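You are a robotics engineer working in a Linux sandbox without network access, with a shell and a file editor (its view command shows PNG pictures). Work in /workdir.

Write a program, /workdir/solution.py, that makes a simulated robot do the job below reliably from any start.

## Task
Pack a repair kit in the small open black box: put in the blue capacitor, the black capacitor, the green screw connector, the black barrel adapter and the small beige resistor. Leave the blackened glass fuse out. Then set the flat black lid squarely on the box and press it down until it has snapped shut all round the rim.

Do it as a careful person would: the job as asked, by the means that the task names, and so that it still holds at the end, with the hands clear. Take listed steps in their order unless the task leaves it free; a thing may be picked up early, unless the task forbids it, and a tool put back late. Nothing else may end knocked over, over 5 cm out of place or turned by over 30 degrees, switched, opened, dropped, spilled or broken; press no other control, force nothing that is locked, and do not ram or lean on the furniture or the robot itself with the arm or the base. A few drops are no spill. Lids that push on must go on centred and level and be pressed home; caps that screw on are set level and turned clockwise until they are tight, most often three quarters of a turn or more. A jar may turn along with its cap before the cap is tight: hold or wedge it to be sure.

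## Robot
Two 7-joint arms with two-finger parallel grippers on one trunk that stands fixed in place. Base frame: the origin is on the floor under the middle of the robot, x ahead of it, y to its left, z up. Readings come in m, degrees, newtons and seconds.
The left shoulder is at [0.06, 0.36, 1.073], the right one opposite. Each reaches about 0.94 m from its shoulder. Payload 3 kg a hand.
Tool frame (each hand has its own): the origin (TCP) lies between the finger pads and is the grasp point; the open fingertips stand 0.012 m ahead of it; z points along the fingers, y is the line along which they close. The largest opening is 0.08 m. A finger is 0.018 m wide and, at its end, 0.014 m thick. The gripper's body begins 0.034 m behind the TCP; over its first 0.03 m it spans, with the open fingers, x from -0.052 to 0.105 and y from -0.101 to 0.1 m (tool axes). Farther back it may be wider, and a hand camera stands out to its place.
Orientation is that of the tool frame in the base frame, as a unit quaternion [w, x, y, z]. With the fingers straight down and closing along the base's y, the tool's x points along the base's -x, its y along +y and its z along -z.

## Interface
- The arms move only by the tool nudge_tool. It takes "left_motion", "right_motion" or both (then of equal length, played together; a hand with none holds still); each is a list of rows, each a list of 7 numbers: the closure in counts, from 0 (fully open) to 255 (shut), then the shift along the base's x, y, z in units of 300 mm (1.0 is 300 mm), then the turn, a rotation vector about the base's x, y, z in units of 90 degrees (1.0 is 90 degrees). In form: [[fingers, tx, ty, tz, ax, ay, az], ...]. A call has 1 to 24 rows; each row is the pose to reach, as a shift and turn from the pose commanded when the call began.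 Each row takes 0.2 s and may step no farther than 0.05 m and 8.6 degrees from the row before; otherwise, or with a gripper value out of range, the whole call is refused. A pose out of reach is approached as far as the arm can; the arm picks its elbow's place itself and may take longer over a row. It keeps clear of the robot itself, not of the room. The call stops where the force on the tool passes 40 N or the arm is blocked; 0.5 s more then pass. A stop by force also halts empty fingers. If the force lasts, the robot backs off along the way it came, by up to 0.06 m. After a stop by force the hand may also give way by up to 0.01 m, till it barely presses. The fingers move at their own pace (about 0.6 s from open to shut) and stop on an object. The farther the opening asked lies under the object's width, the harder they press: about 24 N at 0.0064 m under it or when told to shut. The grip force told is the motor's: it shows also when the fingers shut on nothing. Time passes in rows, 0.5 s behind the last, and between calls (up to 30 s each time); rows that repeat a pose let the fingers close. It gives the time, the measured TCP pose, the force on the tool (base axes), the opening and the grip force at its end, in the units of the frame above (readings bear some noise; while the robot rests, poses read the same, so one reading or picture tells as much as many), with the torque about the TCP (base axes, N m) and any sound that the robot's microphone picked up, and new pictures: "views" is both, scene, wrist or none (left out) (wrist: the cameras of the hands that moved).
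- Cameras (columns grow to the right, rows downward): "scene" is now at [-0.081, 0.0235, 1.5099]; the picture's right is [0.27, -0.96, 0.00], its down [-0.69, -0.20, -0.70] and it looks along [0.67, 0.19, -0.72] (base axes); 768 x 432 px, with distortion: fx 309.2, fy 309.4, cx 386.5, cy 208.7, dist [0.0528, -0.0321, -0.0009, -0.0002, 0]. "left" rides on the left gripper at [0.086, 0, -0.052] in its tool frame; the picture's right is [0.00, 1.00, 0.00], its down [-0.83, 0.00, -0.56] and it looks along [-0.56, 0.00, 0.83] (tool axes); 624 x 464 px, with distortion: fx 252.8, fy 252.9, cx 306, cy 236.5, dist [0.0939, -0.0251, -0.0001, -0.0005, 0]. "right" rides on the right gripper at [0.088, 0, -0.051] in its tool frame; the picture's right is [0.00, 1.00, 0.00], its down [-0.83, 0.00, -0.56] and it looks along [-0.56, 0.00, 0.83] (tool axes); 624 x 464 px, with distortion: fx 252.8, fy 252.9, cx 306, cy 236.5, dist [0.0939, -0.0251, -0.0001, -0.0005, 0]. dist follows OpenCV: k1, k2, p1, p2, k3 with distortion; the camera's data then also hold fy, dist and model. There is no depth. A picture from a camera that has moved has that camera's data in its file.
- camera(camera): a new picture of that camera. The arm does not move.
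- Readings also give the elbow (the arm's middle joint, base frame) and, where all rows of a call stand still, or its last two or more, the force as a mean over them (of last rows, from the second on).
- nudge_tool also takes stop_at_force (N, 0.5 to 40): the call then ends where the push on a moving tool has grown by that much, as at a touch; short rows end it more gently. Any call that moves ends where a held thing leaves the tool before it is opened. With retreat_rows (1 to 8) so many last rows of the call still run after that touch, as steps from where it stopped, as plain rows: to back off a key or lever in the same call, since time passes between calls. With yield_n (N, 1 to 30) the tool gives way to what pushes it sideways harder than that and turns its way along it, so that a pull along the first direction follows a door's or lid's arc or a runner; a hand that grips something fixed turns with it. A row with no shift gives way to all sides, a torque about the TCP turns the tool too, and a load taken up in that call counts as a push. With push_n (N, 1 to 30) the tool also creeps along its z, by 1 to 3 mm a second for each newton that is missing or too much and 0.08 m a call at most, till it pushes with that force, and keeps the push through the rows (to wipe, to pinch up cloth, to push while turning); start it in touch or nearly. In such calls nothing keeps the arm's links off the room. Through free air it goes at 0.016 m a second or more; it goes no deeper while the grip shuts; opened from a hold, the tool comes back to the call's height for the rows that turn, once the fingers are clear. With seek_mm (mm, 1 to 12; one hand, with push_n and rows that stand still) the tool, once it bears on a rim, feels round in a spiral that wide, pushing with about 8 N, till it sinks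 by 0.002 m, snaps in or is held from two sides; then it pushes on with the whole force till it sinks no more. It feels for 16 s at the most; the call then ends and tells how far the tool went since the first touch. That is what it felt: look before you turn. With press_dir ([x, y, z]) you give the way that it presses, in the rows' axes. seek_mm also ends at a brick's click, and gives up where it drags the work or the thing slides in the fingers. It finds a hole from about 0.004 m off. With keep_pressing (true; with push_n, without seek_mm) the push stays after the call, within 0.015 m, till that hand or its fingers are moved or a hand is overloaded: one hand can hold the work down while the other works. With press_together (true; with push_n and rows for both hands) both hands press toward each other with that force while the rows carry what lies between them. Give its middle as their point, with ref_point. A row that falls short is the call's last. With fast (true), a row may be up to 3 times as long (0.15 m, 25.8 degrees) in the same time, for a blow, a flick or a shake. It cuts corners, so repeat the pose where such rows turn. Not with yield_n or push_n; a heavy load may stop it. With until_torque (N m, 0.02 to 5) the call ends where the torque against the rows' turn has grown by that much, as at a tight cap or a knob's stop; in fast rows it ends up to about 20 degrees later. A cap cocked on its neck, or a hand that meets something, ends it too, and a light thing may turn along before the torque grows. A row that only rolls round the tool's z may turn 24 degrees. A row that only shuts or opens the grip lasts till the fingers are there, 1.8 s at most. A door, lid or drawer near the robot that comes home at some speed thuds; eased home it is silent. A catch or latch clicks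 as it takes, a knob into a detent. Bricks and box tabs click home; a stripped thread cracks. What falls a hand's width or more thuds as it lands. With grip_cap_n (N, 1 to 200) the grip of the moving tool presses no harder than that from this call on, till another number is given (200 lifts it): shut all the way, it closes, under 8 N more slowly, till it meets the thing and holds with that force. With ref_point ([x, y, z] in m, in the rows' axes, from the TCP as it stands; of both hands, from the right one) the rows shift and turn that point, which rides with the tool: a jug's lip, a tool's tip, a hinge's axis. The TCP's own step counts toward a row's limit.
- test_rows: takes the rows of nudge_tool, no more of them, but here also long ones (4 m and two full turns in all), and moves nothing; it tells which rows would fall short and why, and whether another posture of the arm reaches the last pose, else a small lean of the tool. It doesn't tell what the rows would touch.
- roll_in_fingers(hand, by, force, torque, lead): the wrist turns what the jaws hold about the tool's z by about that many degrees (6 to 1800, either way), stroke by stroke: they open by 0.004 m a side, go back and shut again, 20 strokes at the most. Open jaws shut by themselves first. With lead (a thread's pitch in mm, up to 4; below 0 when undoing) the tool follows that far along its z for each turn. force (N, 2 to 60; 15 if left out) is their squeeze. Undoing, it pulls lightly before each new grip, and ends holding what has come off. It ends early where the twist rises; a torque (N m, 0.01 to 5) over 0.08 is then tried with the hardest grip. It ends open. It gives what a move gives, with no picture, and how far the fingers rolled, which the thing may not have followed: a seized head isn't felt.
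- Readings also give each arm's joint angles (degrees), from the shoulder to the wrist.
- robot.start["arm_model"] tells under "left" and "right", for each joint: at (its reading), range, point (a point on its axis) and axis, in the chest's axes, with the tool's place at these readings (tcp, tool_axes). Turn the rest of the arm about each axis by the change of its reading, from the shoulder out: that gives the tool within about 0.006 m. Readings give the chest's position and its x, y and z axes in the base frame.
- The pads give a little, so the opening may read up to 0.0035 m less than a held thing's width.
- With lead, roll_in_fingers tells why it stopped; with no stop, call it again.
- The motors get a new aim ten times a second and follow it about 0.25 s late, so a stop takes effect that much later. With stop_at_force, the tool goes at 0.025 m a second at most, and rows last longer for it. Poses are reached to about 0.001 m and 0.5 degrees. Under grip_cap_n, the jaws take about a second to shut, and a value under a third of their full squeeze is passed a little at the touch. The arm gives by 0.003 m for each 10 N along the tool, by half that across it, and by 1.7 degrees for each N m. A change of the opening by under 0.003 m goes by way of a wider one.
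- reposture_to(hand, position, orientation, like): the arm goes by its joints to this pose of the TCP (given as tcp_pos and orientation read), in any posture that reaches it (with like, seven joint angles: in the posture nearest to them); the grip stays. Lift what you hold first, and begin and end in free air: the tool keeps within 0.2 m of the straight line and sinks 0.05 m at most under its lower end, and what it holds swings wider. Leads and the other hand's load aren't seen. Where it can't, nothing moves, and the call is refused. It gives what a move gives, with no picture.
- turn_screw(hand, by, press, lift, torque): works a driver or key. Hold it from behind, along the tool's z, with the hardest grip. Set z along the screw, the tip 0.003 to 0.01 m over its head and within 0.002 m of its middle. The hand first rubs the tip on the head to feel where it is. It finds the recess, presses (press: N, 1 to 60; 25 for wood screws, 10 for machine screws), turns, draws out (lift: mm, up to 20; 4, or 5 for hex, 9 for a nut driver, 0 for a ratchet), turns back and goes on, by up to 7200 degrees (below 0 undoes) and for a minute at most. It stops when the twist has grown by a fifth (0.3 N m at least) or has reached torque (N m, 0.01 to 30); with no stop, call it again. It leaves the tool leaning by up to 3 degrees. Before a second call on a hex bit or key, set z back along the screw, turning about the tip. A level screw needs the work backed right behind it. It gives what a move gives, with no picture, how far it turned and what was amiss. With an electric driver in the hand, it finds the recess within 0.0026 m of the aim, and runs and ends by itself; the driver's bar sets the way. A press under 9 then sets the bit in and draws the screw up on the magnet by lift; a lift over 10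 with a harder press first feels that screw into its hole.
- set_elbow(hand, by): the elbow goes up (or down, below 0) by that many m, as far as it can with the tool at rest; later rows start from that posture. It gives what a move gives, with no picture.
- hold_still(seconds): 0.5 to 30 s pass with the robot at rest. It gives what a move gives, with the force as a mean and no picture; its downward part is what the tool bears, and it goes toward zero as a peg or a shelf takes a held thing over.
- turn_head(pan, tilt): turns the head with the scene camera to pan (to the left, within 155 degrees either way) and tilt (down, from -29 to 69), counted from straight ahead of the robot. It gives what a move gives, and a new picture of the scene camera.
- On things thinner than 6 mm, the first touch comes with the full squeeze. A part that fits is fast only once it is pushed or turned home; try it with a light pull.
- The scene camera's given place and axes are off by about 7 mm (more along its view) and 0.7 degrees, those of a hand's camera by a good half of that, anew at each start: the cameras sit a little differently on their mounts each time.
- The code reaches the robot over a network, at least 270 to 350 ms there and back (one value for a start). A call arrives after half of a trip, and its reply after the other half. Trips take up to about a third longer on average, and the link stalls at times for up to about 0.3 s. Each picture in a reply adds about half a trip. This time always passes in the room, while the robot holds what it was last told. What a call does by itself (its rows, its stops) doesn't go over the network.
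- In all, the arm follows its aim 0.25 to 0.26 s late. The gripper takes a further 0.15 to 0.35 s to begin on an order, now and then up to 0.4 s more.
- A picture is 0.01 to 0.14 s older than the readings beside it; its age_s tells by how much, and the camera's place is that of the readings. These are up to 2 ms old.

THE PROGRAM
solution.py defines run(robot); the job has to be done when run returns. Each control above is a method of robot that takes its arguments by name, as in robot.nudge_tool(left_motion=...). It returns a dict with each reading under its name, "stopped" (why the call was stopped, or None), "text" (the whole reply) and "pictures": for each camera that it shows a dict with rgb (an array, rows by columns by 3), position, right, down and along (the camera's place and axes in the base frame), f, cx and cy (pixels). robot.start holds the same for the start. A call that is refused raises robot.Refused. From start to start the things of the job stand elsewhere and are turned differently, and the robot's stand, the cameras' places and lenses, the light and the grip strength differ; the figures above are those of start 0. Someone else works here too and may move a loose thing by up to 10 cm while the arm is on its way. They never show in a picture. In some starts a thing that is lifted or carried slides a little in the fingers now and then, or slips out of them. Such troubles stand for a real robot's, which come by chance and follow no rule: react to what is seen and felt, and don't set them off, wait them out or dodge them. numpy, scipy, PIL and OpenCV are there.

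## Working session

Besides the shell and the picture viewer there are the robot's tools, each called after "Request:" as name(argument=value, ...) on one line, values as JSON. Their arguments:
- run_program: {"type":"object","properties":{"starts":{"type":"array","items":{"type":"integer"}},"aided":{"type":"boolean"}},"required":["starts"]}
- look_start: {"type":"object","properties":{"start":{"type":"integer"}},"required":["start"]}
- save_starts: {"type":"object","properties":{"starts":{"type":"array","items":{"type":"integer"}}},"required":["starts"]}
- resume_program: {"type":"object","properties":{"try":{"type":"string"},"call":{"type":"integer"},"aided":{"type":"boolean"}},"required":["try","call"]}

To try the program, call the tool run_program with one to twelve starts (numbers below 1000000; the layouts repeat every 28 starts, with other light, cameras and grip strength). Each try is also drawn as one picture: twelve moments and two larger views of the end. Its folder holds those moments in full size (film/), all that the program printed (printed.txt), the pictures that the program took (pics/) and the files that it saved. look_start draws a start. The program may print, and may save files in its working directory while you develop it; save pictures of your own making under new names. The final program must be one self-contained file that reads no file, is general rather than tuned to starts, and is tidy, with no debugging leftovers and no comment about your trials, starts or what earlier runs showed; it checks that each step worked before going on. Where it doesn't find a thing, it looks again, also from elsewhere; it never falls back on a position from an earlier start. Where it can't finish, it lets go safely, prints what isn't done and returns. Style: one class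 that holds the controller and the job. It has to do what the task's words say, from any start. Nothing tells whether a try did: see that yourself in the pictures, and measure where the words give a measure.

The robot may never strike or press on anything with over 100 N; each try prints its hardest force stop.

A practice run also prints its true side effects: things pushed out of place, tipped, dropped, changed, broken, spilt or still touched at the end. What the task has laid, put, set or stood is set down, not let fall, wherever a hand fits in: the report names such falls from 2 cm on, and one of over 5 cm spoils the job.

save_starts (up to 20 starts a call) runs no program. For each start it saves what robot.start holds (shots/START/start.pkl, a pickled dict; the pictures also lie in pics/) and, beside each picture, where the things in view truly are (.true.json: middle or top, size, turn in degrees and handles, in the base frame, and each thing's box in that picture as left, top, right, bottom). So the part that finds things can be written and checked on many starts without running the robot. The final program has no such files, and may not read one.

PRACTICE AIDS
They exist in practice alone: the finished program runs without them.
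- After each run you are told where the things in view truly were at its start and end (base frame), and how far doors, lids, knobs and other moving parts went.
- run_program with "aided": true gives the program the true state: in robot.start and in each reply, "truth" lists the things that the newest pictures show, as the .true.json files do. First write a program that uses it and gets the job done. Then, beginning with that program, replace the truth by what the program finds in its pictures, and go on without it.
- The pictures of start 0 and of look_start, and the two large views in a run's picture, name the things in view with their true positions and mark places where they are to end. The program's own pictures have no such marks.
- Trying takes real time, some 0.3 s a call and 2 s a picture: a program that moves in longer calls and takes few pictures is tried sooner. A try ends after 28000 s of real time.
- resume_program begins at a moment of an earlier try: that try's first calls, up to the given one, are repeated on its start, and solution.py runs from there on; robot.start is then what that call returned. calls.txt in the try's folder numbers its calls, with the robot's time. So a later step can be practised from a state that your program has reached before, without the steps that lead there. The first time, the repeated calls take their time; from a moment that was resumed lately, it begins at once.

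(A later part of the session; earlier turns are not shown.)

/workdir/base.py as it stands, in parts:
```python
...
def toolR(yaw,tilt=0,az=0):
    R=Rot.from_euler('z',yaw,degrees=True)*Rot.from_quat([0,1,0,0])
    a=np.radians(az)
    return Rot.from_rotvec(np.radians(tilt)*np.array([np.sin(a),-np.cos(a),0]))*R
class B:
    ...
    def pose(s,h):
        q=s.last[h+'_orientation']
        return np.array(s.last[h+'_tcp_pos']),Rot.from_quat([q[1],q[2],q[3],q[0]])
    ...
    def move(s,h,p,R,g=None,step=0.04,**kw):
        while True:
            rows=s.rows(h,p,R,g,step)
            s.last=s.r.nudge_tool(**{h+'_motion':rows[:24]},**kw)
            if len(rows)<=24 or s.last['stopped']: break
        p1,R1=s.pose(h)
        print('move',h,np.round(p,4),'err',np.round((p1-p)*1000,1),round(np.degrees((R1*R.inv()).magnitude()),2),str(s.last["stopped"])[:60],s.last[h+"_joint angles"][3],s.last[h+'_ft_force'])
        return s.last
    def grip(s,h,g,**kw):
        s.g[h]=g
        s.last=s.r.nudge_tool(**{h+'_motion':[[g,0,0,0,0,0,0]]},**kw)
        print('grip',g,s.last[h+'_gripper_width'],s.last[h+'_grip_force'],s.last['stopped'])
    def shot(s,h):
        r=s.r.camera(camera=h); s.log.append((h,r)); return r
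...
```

View /workdir/tmp/s1.png

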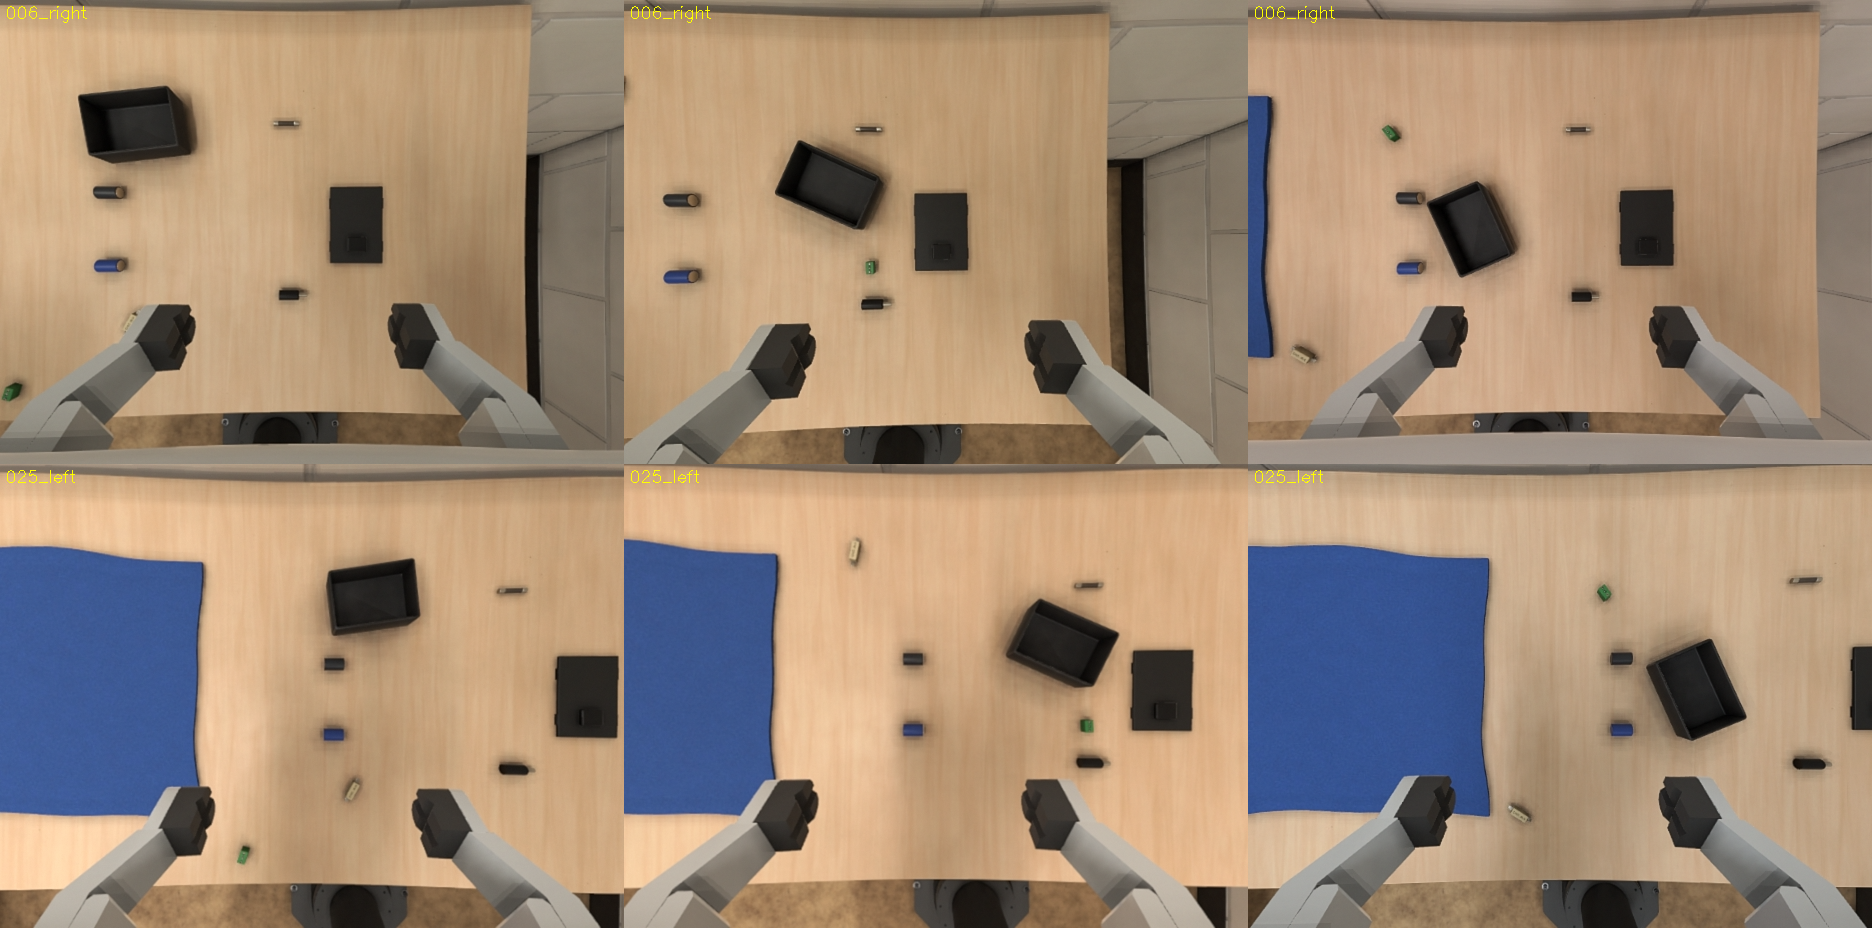

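View /workdir/tmp/s2.png

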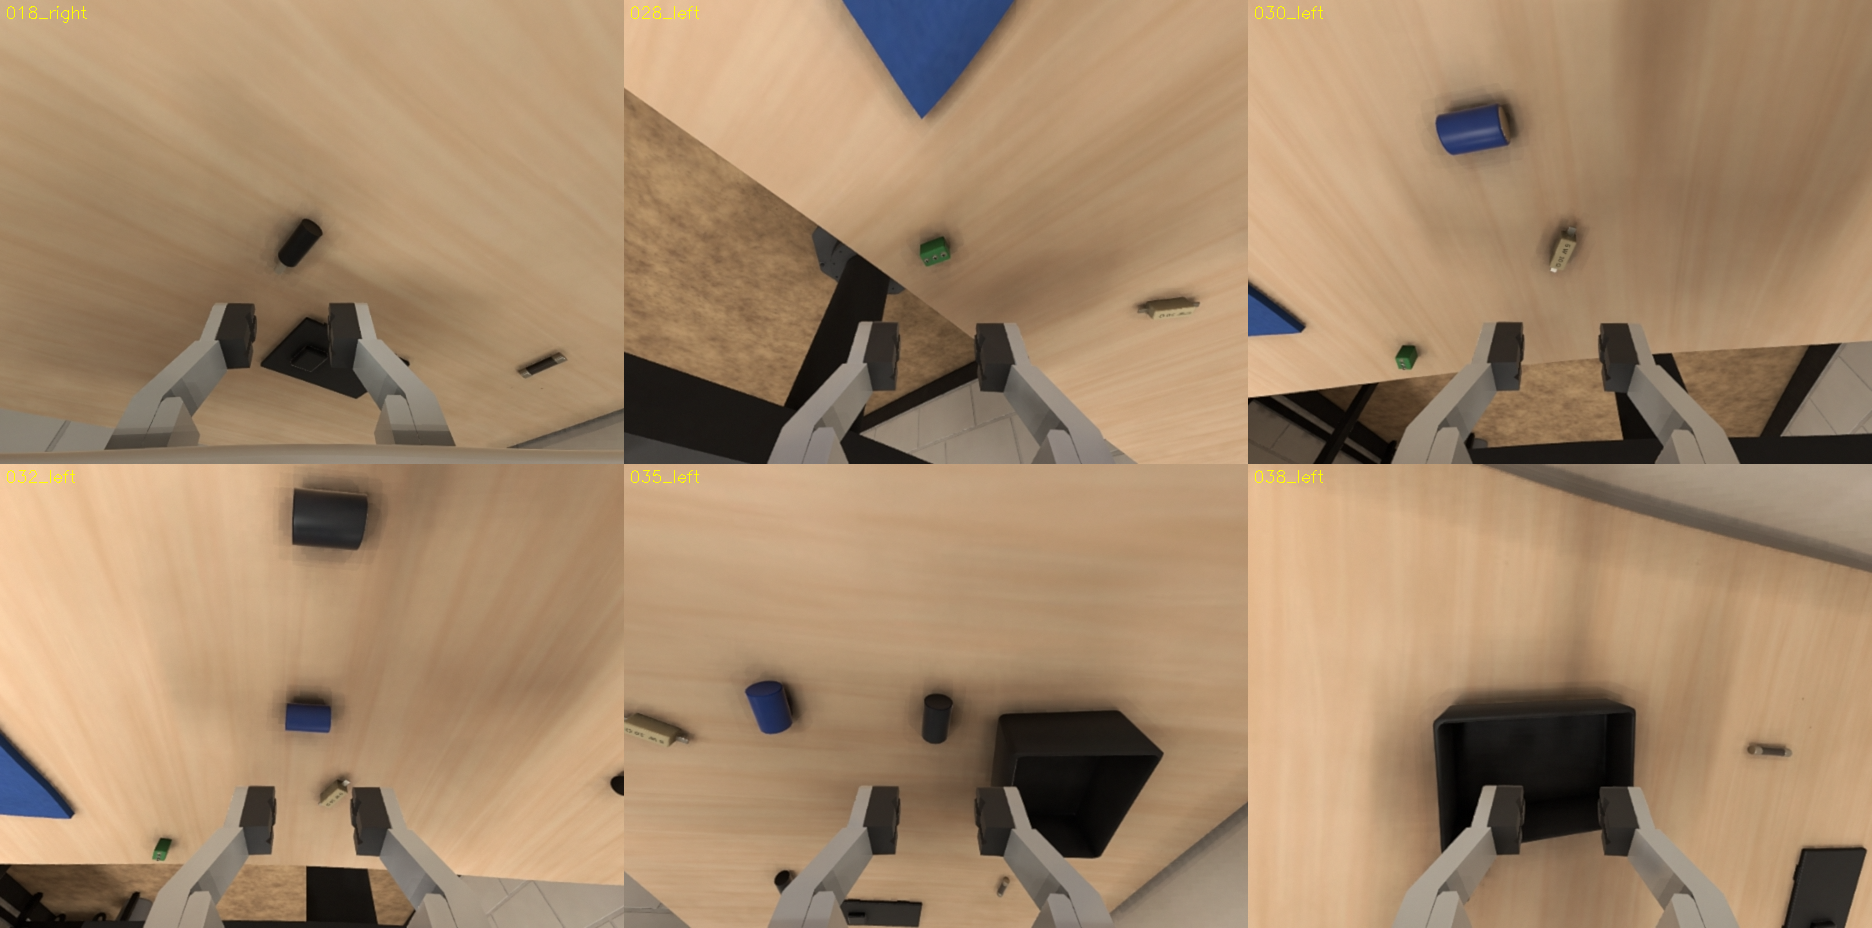

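```bash
cd /workdir && cat e3.py; tail -30 runs/005_start47/printed.txt | cut -c1-220
```

```text
def run(robot):
    b=B(robot); h='left'; Z=np.array([0,0,1.])
    b.move('right',[0.5,-0.35,0.95],toolR(0))
    b.move(h,[0.65,0.15,0.9],toolR(-90),g=150)
    b.move(h,[0.76,0.12,0.87],toolR(-200,30,-20)); 
    t=b.th('project box',h)[0]
    y=(t['yaw']+90)%180-90; c=np.array(t['centre']); c[2]=0
    u=np.array([np.cos(np.radians(y)),np.sin(np.radians(y)),0]); v=np.array([-u[1],u[0],0])
    R=toolR(y-180,35,y); a=R.apply([0,0,1])
    p=c-0.036*u+0.033*v+0.771*Z
    b.move(h,p-0.02*a+0.02*Z,R); b.shot(h)
    b.move(h,p,R,step=0.01); b.shot(h)
    b.grip(h,255)
    p=p-0.03*u+0.002*Z
    b.move(h,p,R,step=0.01); b.th('project box',h)
    p=p-0.22*u
    b.move(h,p,toolR(y-180+45,35,y+45),step=0.015); b.th('project box',h)
    b.grip(h,150)
    b.move(h,p+0.06*Z,toolR(y-180+45,35,y+45),step=0.015); b.th('project box',h)
    # how true are the readings: small repeated moves
    b.move(h,[0.62,0.2,0.85],toolR(-90),g=0)
    for k in range(6):
        b.last=robot.nudge_tool(left_motion=[[0,0,0,0.0,0,0,0]]); print(b.last['left_tcp_pos'],b.last['left_orientation']); b.shot(h)
    for k in range(8):
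        b.last=robot.nudge_tool(left_motion=[[0,0.002/0.3*(-1)**k,0,0.0,0,0,0]]); print(b.last['left_tcp_pos'],b.last['left_orientation']); b.shot(h)
    for k in range(8):
        b.last=robot.nudge_tool(left_motion=[[0,0.02/0.3*(-1)**k,0,0.0,0,0,0]]*2); print(b.last['left_tcp_pos'],b.last['left_orientation']); b.shot(h)
    b.save()
push 20 [0.6684, 0.0794, 0.7892] [-4.1, -2.0, 20.9] None
    >> []
push 30 [0.6694, 0.0798, 0.7888] [-3.7, -1.9, 29.4] None
    >> []
move right [0.6694 0.0798 0.8238] err [ -3.5  -2.5 -18.7] 0.42 None 72.5 [-0.8, -0.6, -0.5]
truth [([0.702, 0.05, 0.778], -2.0, 0, [0.773, 0.782])]
move right [0.7371 0.0228 0.805 ] err [1.4 0.4 0.4] 0.52 None 57.7 [0.9, -0.4, 0.5]
move right [0.7371 0.0228 0.78  ] err [-0.1 -0.4  9.6] 0.06 stopped in row 19 (right hand): the force on the tool change 57.5 [-0.2, -0.3, 0.4]
    >> []
push 10 [0.7385, 0.0232, 0.7893] [-1.2, -0.9, 10.8] None
    >> []
push 20 [0.7394, 0.024, 0.7891] [-2.8, -2.7, 17.9] None
    >> []
push 30 [0.7407, 0.0243, 0.7891] [-4.2, -2.1, 29.6] None
    >> []
move right [0.7407 0.0243 0.8241] err [ -3.   -1.8 -21.1] 0.6 None 57.0 [-0.4, 0.5, 0.1]
truth [([0.703, 0.051, 0.778], -2.0, 0, [0.773, 0.782])]
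move right [0.7389 0.0747 0.805 ] err [-1.1 -0.8  2.1] 0.48 None 27.0 [-0.4, 0.1, 0.2]
move right [0.7389 0.0747 0.78  ] err [-3.2 -0.8  9.4] 0.17 stopped in row 11 (right hand): the force on the tool change 25.3 [1.1, -0.4, 0.0]
    >> []
push 10 [0.7365, 0.0736, 0.7893] [-1.1, 0.9, 9.9] None
    >> []
push 20 [0.7368, 0.0738, 0.7892] [-0.7, 0.4, 20.4] None
    >> []
push 30 [0.7371, 0.0742, 0.7892] [-0.9, -2.1, 29.1] None
    >> []
move right [0.7371 0.0742 0.8242] err [ -2.3  -1.9 -22. ] 0.62 None 33.8 [-0.8, 0.2, -0.5]
truth [([0.702, 0.049, 0.778], -2.0, 0, [0.773, 0.782])]
move right [0.702 0.05  0.86 ] err [ 0.2 -0.8 -0.6] 0.13 None 68.2 [0.5, 0.1, -0.8]
move right [0.7041 0.11   0.81  ] err [0.1 0.3 0.1] 0.17 None 42.9 [-0.9, -0.5, -0.2]
```

```bash
cd /workdir && cat > e7.py <<'E'
import io,contextlib
def run(robot):
  out=[]
  with contextlib.redirect_stdout(io.StringIO()):
    b=B(robot); Z=np.array([0,0,1.]); h='right'
    b.move('left',[0.5,0.42,0.98],toolR(0))
    b.move(h,[0.62,-0.1,0.9],toolR(60),g=130); b.move(h,[0.7,-0.05,0.88],toolR(120))
    def th(n):
        t=b.th(n,'scene') or b.th(n,h)
        return np.array(t[0]['centre'])*[1,1,0],t[0]['yaw'],t[0]
    def U(y): return np.array([np.cos(np.radians(y)),np.sin(np.radians(y)),0])
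    def exact(p,R,**k):
        b.move(h,p,R,**k); b.last=robot.hold_still(seconds=0.5); b.move(h,p,R); b.last=robot.hold_still(seconds=0.5)
    bc,by,_=th('project box'); kind={-175:0,111:1,108:2,171:3,-39:4,-130:5}.get(int(by),0)
    seq=[[(6,0,0),(4,0,0),(3,0,0),(2,0,0),(1,0,0)],[(0,6,0),(0,4,0),(0,3,0),(0,2,0),(0,1,0)],[(0,0,10),(0,0,7),(0,0,5),(0,0,3),(0,0,2)],[(-6,0,0),(-4,0,0),(-3,0,0),(-2,0,0)],[(0,-6,0),(0,-4,0),(0,-3,0),(0,-2,0)],[(3,3,0),(2,2,2),(1.5,1.5,1),(1,1,0)]][kind]
    for du,dv,dy in seq:
        lc,ly,lt=th('project box lid'); z=0.7562 if lt['centre'][2]<0.75 else 0.790
        ty=(ly+45)%180-45
        k=lc-0.025*U(ly)
        b.move(h,k+0.84*Z,toolR(ty),g=130)
        lc,ly,lt=th('project box lid'); k=lc-0.025*U(ly)
        exact(k+0.82*Z,toolR(ty)); exact(k+z*Z,toolR(ty),step=0.015); b.grip(h,255)
        p0,R0=b.pose(h); off=R0.inv().apply(lc-p0*[1,1,0]); 
        b.move(h,p0*[1,1,0]+0.805*Z,R0)
        bc,by,_=th('project box'); d=(by-ly+90)%180-90
        R=Rot.from_euler('z',d+dy,degrees=True)*toolR(ty); p=bc+(du*U(by)+dv*U(by+90))/1000-R.apply(off)*[1,1,0]
        b.move(h,p+0.805*Z,R); bc,by,_=th('project box'); p=bc+(du*U(by)+dv*U(by+90))/1000-R.apply(off)*[1,1,0]
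        exact(p+0.797*Z,R); b.move(h,p+0.78*Z,R,step=0.002,stop_at_force=3); zs=b.pose(h)[0][2]
        b.grip(h,130); b.move(h,p+0.82*Z,R); b.shot(h)
        def rel():
            lc,ly,lt=th('project box lid'); bc,by,_=th('project box')
            return round((lc-bc)@U(by)*1000,1),round((lc-bc)@U(by+90)*1000,1),(ly-by+90)%180-90,lt['tilt'],lt['foot_top_z']
        r1=rel()
        b.move(h,bc+0.003*U(ly+d)+0.80*Z,R,g=255); b.move(h,bc+0.003*U(ly+d)+0.78*Z,R,step=0.002,stop_at_force=3); z1=b.pose(h)[0][2]
        b.last=robot.nudge_tool(right_motion=[[255,0,0,0,0,0,0]]*10,push_n=25); snap='snap' in b.last['text']; z2=b.pose(h)[0][2]
        b.move(h,bc+0.85*Z,R); b.move(h,bc+0.85*Z,R)
        out.append(((du,dv,dy),'set',zs,r1,'touch',z1,z2,snap,rel()))
        if snap: break
  for o in out: print(o)
E
cat base.py e7.py > solution.py
```

```text
(no output)
```

Request:
run_program(starts=[4,8,14,17,20,16], aided=true)

```text
start 4: the program ran to its end; ended at 200 s after 169 calls; force stops 0; side effects: none; picture: runs/010_start4/film.png
truly, at the start (base frame, m): capacitor middle [0.7, 0.187, 0.748], turned 0.0 degrees; project box middle [0.566, -0.04, 0.756], turned -175.0 degrees; capacitor middle [0.79, 0.188, 0.748], turned 0.0 degrees; screw connector middle [0.797, 0.234, 0.745], turned 89.0 degrees; barrel adapter middle [0.66, -0.038, 0.746], turned 0.0 degrees; small resistor middle [0.645, 0.212, 0.744], turned 79.0 degrees; project box lid middle [0.75, -0.12, 0.744], turned 0.0 degrees; blackened fuse middle [0.88, -0.03, 0.743], turned 0.0 degrees
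truly, at the end (base frame, m): capacitor middle [0.7, 0.187, 0.748], turned 0.0 degrees; project box middle [0.579, -0.04, 0.756], turned -175.0 degrees; capacitor middle [0.79, 0.188, 0.748], turned 0.0 degrees; screw connector middle [0.797, 0.234, 0.745], turned 89.0 degrees; barrel adapter middle [0.66, -0.038, 0.746], turned 0.0 degrees; small resistor middle [0.645, 0.212, 0.744], turned 79.0 degrees; project box lid middle [0.576, -0.04, 0.777], turned 5.0 degrees; blackened fuse middle [0.88, -0.03, 0.743], turned 0.0 degrees; microfibre cloth middle [0.761, 0.521, 0.743]
((6, 0, 0), 'set', np.float64(0.7895), (np.float64(6.0), np.float64(-0.5), 0.0, 0, [0.773, 0.782]), 'touch', np.float64(0.7893), np.float64(0.7889), False, (np.float64(6.0), np.float64(-0.5), 0.0, 0, [0.773, 0.782]))
((4, 0, 0), 'set', np.float64(0.7898), (np.float64(3.0), np.float64(-0.3), 0.0, 0, [0.773, 0.782]), 'touch', np.float64(0.7893), np.float64(0.789), False, (np.float64(4.0), np.float64(-0.3), 0.0, 0, [0.773, 0.782]))
((3, 0, 0), 'set', np.float64(0.7896), (np.float64(2.9), np.float64(-1.3), 0.0, 0, [0.773, 0.782]), 'touch', np.float64(0.7893), np.float64(0.789), False, (np.float64(4.0), np.float64(-0.3), 0.0, 0, [0.773, 0.782]))
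((2, 0, 0), 'set', np.float64(0.7903), (np.float64(2.9), np.float64(-1.3), 0.0, 0, [0.773, 0.782]), 'touch', np.float64(0.7893), np.float64(0.7891), False, (np.float64(3.0), np.float64(-0.3), 0.0, 0, [0.773, 0.782]))
((1, 0, 0), 'set', np.float64(0.7899), (np.float64(3.0), np.float64(-0.3), 0.0, 0, [0.773, 0.782]), 'touch', np.float64(0.7893), np.float64(0.7892), False, (np.float64(3.0), np.float64(-0.3), 0.0, 0, [0.773, 0.782]))

start 8: the program ran to its end; ended at 210 s after 169 calls; force stops 0; side effects: none; picture: runs/010_start8/film.png
truly, at the start (base frame, m): capacitor middle [0.7, 0.137, 0.748], turned 0.0 degrees; project box middle [0.583, -0.014, 0.756], turned 111.0 degrees; capacitor middle [0.79, 0.138, 0.748], turned 0.0 degrees; screw connector middle [0.631, 0.119, 0.745], turned 49.0 degrees; barrel adapter middle [0.66, -0.088, 0.746], turned 0.0 degrees; small resistor middle [0.741, 0.286, 0.744], turned 13.0 degrees; project box lid middle [0.75, -0.17, 0.744], turned 0.0 degrees; blackened fuse middle [0.88, -0.08, 0.743], turned 0.0 degrees; microfibre cloth middle [0.761, 0.471, 0.743]
truly, at the end (base frame, m): capacitor middle [0.7, 0.137, 0.748], turned 0.0 degrees; project box middle [0.595, -0.009, 0.756], turned 108.0 degrees; capacitor middle [0.79, 0.138, 0.748], turned 0.0 degrees; screw connector middle [0.631, 0.119, 0.745], turned 49.0 degrees; barrel adapter middle [0.66, -0.088, 0.746], turned 0.0 degrees; small resistor middle [0.741, 0.286, 0.744], turned 13.0 degrees; project box lid middle [0.592, -0.01, 0.777], turned -72.0 degrees; microfibre cloth middle [0.761, 0.471, 0.743]
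((0, 6, 0), 'set', np.float64(0.7897), (np.float64(0.9), np.float64(5.0), 0.0, 0, [0.773, 0.782]), 'touch', np.float64(0.7894), np.float64(0.789), False, (np.float64(1.8), np.float64(4.7), 0.0, 0, [0.773, 0.782]))
((0, 4, 0), 'set', np.float64(0.7902), (np.float64(0.5), np.float64(4.1), 0.0, 0, [0.773, 0.782]), 'touch', np.float64(0.7894), np.float64(0.7889), False, (np.float64(-0.8), np.float64(3.5), 0.0, 0, [0.773, 0.782]))
((0, 3, 0), 'set', np.float64(0.7896), (np.float64(0.4), np.float64(4.1), 1.0, 0, [0.773, 0.782]), 'touch', np.float64(0.7891), np.float64(0.789), False, (np.float64(0.0), np.float64(3.2), 1.0, 0, [0.773, 0.782]))
((0, 2, 0), 'set', np.float64(0.7894), (np.float64(0.3), np.float64(4.1), 0.0, 0, [0.773, 0.782]), 'touch', np.float64(0.7894), np.float64(0.7889), False, (np.float64(-0.0), np.float64(3.2), 0.0, 0, [0.773, 0.782]))
((0, 1, 0), 'set', np.float64(0.7903), (np.float64(-1.0), np.float64(3.5), 0.0, 0, [0.773, 0.782]), 'touch', np.float64(0.7893), np.float64(0.789), False, (np.float64(-0.0), np.float64(3.2), 0.0, 0, [0.773, 0.782]))

start 14: the program ran to its end; ended at 188 s after 169 calls; force stops 0; side effects: project box/cap is still touched; picture: runs/010_start14/film.png
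truly, at the start (base frame, m): capacitor middle [0.7, 0.137, 0.748], turned 0.0 degrees; project box middle [0.578, 0.028, 0.756], turned 108.0 degrees; capacitor middle [0.79, 0.138, 0.748], turned 0.0 degrees; screw connector middle [0.777, 0.025, 0.745], turned 0.0 degrees; barrel adapter middle [0.66, -0.088, 0.746], turned 0.0 degrees; small resistor middle [0.537, 0.201, 0.744], turned 0.0 degrees; project box lid middle [0.75, -0.17, 0.744], turned 0.0 degrees; blackened fuse middle [0.88, -0.08, 0.743], turned 0.0 degrees; microfibre cloth middle [0.761, 0.471, 0.743]
truly, at the end (base frame, m): capacitor middle [0.7, 0.137, 0.748], turned 0.0 degrees; project box middle [0.566, 0.042, 0.756], turned 108.0 degrees; capacitor middle [0.79, 0.138, 0.748], turned 0.0 degrees; screw connector middle [0.777, 0.025, 0.745], turned 0.0 degrees; barrel adapter middle [0.66, -0.088, 0.746], turned 0.0 degrees; small resistor middle [0.537, 0.201, 0.744], turned 0.0 degrees; project box lid middle [0.566, 0.042, 0.779], turned -62.0 degrees; blackened fuse middle [0.88, -0.08, 0.743], turned 0.0 degrees; microfibre cloth middle [0.761, 0.471, 0.743]
((0, 0, 10), 'set', np.float64(0.7908), (np.float64(0.0), np.float64(0.0), 10.0, 0, [0.774, 0.783]), 'touch', np.float64(0.7906), np.float64(0.7903), False, (np.float64(0.0), np.float64(0.0), 10.0, 0, [0.774, 0.783]))
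((0, 0, 7), 'set', np.float64(0.8058), (np.float64(0.0), np.float64(0.0), 10.0, 0, [0.774, 0.783]), 'touch', np.float64(0.8061), np.float64(0.7952), False, (np.float64(0.0), np.float64(0.0), 10.0, 0, [0.774, 0.783]))
((0, 0, 5), 'set', np.float64(0.7955), (np.float64(1.0), np.float64(-0.3), 10.0, 0, [0.774, 0.783]), 'touch', np.float64(0.7956), np.float64(0.7951), False, (np.float64(0.0), np.float64(0.0), 10.0, 0, [0.774, 0.783]))
((0, 0, 3), 'set', np.float64(0.7954), (np.float64(0.0), np.float64(0.0), 10.0, 0, [0.774, 0.783]), 'touch', np.float64(0.7955), np.float64(0.7951), False, (np.float64(0.0), np.float64(0.0), 10.0, 0, [0.774, 0.783]))
((0, 0, 2), 'set', np.float64(0.7953), (np.float64(0.0), np.float64(0.0), 10.0, 0, [0.774, 0.783]), 'touch', np.float64(0.7953), np.float64(0.7905), False, (np.float64(0.0), np.float64(0.0), 10.0, 0, [0.774, 0.783]))

start 17: the program ran to its end; ended at 171 s after 136 calls; force stops 0; side effects: none; picture: runs/010_start17/film.png
truly, at the start (base frame, m): capacitor middle [0.75, 0.187, 0.748], turned 0.0 degrees; project box middle [0.603, -0.005, 0.756], turned 171.0 degrees; capacitor middle [0.84, 0.188, 0.748], turned 0.0 degrees; screw connector middle [0.658, -0.101, 0.745], turned 177.0 degrees; barrel adapter middle [0.71, -0.038, 0.746], turned 0.0 degrees; small resistor middle [0.668, 0.186, 0.744], turned 163.0 degrees; project box lid middle [0.8, -0.12, 0.744], turned 0.0 degrees; blackened fuse middle [0.93, -0.03, 0.743], turned 0.0 degrees
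truly, at the end (base frame, m): capacitor middle [0.75, 0.187, 0.748], turned 0.0 degrees; project box middle [0.606, -0.006, 0.756], turned 168.0 degrees; capacitor middle [0.84, 0.188, 0.748], turned 0.0 degrees; screw connector middle [0.658, -0.101, 0.745], turned 177.0 degrees; barrel adapter middle [0.71, -0.038, 0.746], turned 0.0 degrees; small resistor middle [0.668, 0.186, 0.744], turned 163.0 degrees; project box lid middle [0.608, -0.006, 0.777], turned -11.0 degrees; blackened fuse middle [0.93, -0.03, 0.743], turned 0.0 degrees; microfibre cloth middle [0.811, 0.521, 0.743]
((-6, 0, 0), 'set', np.float64(0.7895), (np.float64(-6.9), np.float64(-1.1), 0.0, 0, [0.773, 0.782]), 'touch', np.float64(0.7893), np.float64(0.7888), False, (np.float64(-4.3), np.float64(1.3), 0.0, 0, [0.773, 0.782]))
((-4, 0, 0), 'set', np.float64(0.7899), (np.float64(-3.0), np.float64(-0.5), 0.0, 0, [0.773, 0.782]), 'touch', np.float64(0.7893), np.float64(0.7891), False, (np.float64(-3.0), np.float64(-0.5), 1.0, 0, [0.773, 0.782]))
((-3, 0, 0), 'set', np.float64(0.7894), (np.float64(-2.8), np.float64(-1.6), 1.0, 0, [0.773, 0.782]), 'touch', np.float64(0.7893), np.float64(0.789), False, (np.float64(-2.9), np.float64(-0.6), 1.0, 0, [0.773, 0.782]))
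((-2, 0, 0), 'set', np.float64(0.7904), (np.float64(-2.0), np.float64(-0.4), 1.0, 0, [0.773, 0.782]), 'touch', np.float64(0.7892), np.float64(0.7891), False, (np.float64(-2.0), np.float64(-0.4), 1.0, 0, [0.773, 0.782]))

start 20: the program ran to its end; ended at 160 s after 136 calls; force stops 0; side effects: none; picture: runs/010_start20/film.png
truly, at the start (base frame, m): capacitor middle [0.75, 0.087, 0.748], turned 0.0 degrees; project box middle [0.617, 0.026, 0.756], turned -39.0 degrees; capacitor middle [0.84, 0.088, 0.748], turned 0.0 degrees; screw connector middle [0.704, -0.046, 0.745], turned 174.0 degrees; barrel adapter middle [0.71, -0.138, 0.746], turned 0.0 degrees; small resistor middle [0.644, 0.218, 0.744], turned -8.0 degrees; project box lid middle [0.8, -0.22, 0.744], turned 0.0 degrees
truly, at the end (base frame, m): capacitor middle [0.75, 0.087, 0.748], turned 0.0 degrees; project box middle [0.627, 0.036, 0.756], turned -40.0 degrees; capacitor middle [0.84, 0.088, 0.748], turned 0.0 degrees; screw connector middle [0.704, -0.046, 0.745], turned 174.0 degrees; barrel adapter middle [0.71, -0.138, 0.746], turned 0.0 degrees; small resistor middle [0.644, 0.218, 0.744], turned -8.0 degrees; project box lid middle [0.624, 0.032, 0.777], turned -40.0 degrees; blackened fuse middle [0.93, -0.13, 0.743], turned 0.0 degrees; microfibre cloth middle [0.811, 0.421, 0.743]
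((0, -6, 0), 'set', np.float64(0.7894), (np.float64(0.8), np.float64(-5.8), 0.0, 0, [0.773, 0.782]), 'touch', np.float64(0.7892), np.float64(0.7888), False, (np.float64(-0.1), np.float64(-7.8), 0.0, 0, [0.773, 0.782]))
((0, -4, 0), 'set', np.float64(0.79), (np.float64(-0.4), np.float64(-4.2), 0.0, 0, [0.773, 0.782]), 'touch', np.float64(0.7893), np.float64(0.789), False, (np.float64(-0.4), np.float64(-4.2), 0.0, 0, [0.773, 0.782]))
((0, -3, 0), 'set', np.float64(0.7901), (np.float64(0.2), np.float64(-5.0), 0.0, 0, [0.773, 0.782]), 'touch', np.float64(0.7891), np.float64(0.7889), False, (np.float64(-0.6), np.float64(-5.6), 0.0, 0, [0.773, 0.782]))
((0, -2, 0), 'set', np.float64(0.7895), (np.float64(-0.5), np.float64(-5.6), 0.0, 0, [0.773, 0.782]), 'touch', np.float64(0.7894), np.float64(0.7889), False, (np.float64(0.3), np.float64(-5.0), 0.0, 0, [0.773, 0.782]))

start 16: the program ran to its end; ended at 165 s after 136 calls; force stops 0; side effects: none; picture: runs/010_start16/film.png
truly, at the start (base frame, m): capacitor middle [0.7, 0.137, 0.748], turned 0.0 degrees; project box middle [0.745, -0.064, 0.756], turned -130.0 degrees; capacitor middle [0.79, 0.138, 0.748], turned 0.0 degrees; screw connector middle [0.593, 0.242, 0.745], turned -117.0 degrees; barrel adapter middle [0.66, -0.088, 0.746], turned 0.0 degrees; small resistor middle [0.716, 0.248, 0.744], turned 135.0 degrees; project box lid middle [0.75, -0.17, 0.744], turned 0.0 degrees
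truly, at the end (base frame, m): capacitor middle [0.7, 0.137, 0.748], turned 0.0 degrees; project box middle [0.747, -0.055, 0.756], turned -129.0 degrees; capacitor middle [0.79, 0.138, 0.748], turned 0.0 degrees; screw connector middle [0.593, 0.242, 0.745], turned -117.0 degrees; barrel adapter middle [0.66, -0.088, 0.746], turned 0.0 degrees; small resistor middle [0.716, 0.248, 0.744], turned 135.0 degrees; project box lid middle [0.747, -0.058, 0.777], turned 51.0 degrees; blackened fuse middle [0.88, -0.08, 0.743], turned 0.0 degrees; microfibre cloth middle [0.761, 0.471, 0.743]
((3, 3, 0), 'set', np.float64(0.7896), (np.float64(2.3), np.float64(1.9), 0.0, 0, [0.773, 0.782]), 'touch', np.float64(0.7894), np.float64(0.7889), False, (np.float64(2.3), np.float64(1.9), 0.0, 0, [0.773, 0.782]))
((2, 2, 2), 'set', np.float64(0.7897), (np.float64(2.3), np.float64(1.9), 1.0, 0, [0.773, 0.782]), 'touch', np.float64(0.7892), np.float64(0.789), False, (np.float64(2.3), np.float64(1.9), 1.0, 0, [0.773, 0.782]))
((1.5, 1.5, 1), 'set', np.float64(0.7899), (np.float64(2.3), np.float64(1.9), 1.0, 0, [0.773, 0.782]), 'touch', np.float64(0.7893), np.float64(0.7891), False, (np.float64(2.3), np.float64(1.9), 1.0, 0, [0.773, 0.782]))
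((1, 1, 0), 'set', np.float64(0.7894), (np.float64(2.3), np.float64(1.9), 1.0, 0, [0.773, 0.782]), 'touch', np.float64(0.7893), np.float64(0.789), False, (np.float64(2.3), np.float64(1.9), 0.0, 0, [0.773, 0.782]))
```

```bash
cd /workdir && cat > e8.py <<'E'
import io,contextlib
def run(robot):
  out=[]
  with contextlib.redirect_stdout(io.StringIO()):
    b=B(robot); Z=np.array([0,0,1.]); h='right'
    nt=robot.nudge_tool
    class W:
        def __getattr__(s,k): return getattr(robot,k)
        def nudge_tool(s,**k):
            r=nt(**k); hl=[l for l in r['text'].split('\n') if 'heard' in l]
            if hl: out.append(('HEARD',hl,r['right_tcp_pos'][2]))
            return r
    b.r=W()
    b.move('left',[0.5,0.42,0.98],toolR(0))
    b.move(h,[0.62,-0.1,0.9],toolR(60),g=130); b.move(h,[0.7,-0.05,0.88],toolR(120))
    def th(n):
        t=b.th(n,'scene') or b.th(n,h)
        return np.array(t[0]['centre'])*[1,1,0],t[0]['yaw'],t[0]
    def U(y): return np.array([np.cos(np.radians(y)),np.sin(np.radians(y)),0])
    def exact(p,R,**k):
        b.move(h,p,R,**k); b.last=robot.hold_still(seconds=0.5); b.move(h,p,R); b.last=robot.hold_still(seconds=0.5)
    def rel():
        lc,ly,lt=th('project box lid'); bc,by,bt=th('project box')
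        return round(float((lc-bc)@U(by)*1000),1),round(float((lc-bc)@U(by+90)*1000),1),(ly-by+90)%180-90,lt['tilt'],lt['foot_top_z'],bt['foot_top_z'],bt['tilt']
    bc,by,_=th('project box'); kind={-175:0,111:1,108:2,171:3,-39:4,-130:5}.get(int(by),0)
    du,dv,dy=[(6,0,0),(0,3,0),(0,0,4),(0,0,0),(0,10,0),(2,0,0)][kind]
    lc,ly,lt=th('project box lid'); z=0.7562
    ty=(ly+45)%180-45
    k=lc-0.025*U(ly)
    b.move(h,k+0.84*Z,toolR(ty),g=130)
    lc,ly,lt=th('project box lid'); k=lc-0.025*U(ly)
    exact(k+0.82*Z,toolR(ty)); exact(k+z*Z,toolR(ty),step=0.015); b.grip(h,255)
    p0,R0=b.pose(h); off=R0.inv().apply(lc-p0*[1,1,0]); 
    b.move(h,p0*[1,1,0]+0.805*Z,R0)
    bc,by,_=th('project box'); d=(by-ly+45)%180-45
    R=Rot.from_euler('z',d+dy,degrees=True)*toolR(ty); p=bc+(du*U(by)+dv*U(by+90))/1000-R.apply(off)*[1,1,0]
    b.move(h,p+0.805*Z,R); bc,by,_=th('project box'); p=bc+(du*U(by)+dv*U(by+90))/1000-R.apply(off)*[1,1,0]
    exact(p+0.797*Z,R); out.append(((du,dv,dy),'above',rel()))
    for i in range(12):
        b.last=b.r.nudge_tool(right_motion=[[255,0,0,-0.001/0.3,0,0,0]]*4)
        out.append((b.last['right_tcp_pos'][2],b.last['right_ft_force'],b.last['right_ft_torque']))
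        if b.last['right_ft_force'][2]>4: break
    out.append(('set',rel()))
    b.move(h,p+0.81*Z,R,step=0.004); r=robot.hold_still(seconds=1); out.append(('lifted',rel(),r['right_ft_force']))
    b.move(h,p+0.797*Z,R); b.move(h,p+0.78*Z,R,step=0.002,stop_at_force=3); out.append(('set again',b.pose(h)[0][2],rel()))
    b.grip(h,130); b.move(h,p+0.82*Z,R); out.append(('free',rel())); bc,by,_=th('project box')
    b.move(h,bc+0.003*U(ly+d)+0.80*Z,R,g=255); b.move(h,bc+0.003*U(ly+d)+0.78*Z,R,step=0.002,stop_at_force=3); out.append(('touch',b.pose(h)[0][2]))
    b.last=b.r.nudge_tool(right_motion=[[255,0,0,0,0,0,0]]*10,push_n=25); out.append(('pressed',b.pose(h)[0][2]))
    b.move(h,bc+0.85*Z,R); b.move(h,bc+0.85*Z,R); out.append(('end',rel()))
  for o in out: print(*o)
E
cat base.py e8.py > solution.py
```

```text
(no output)
```

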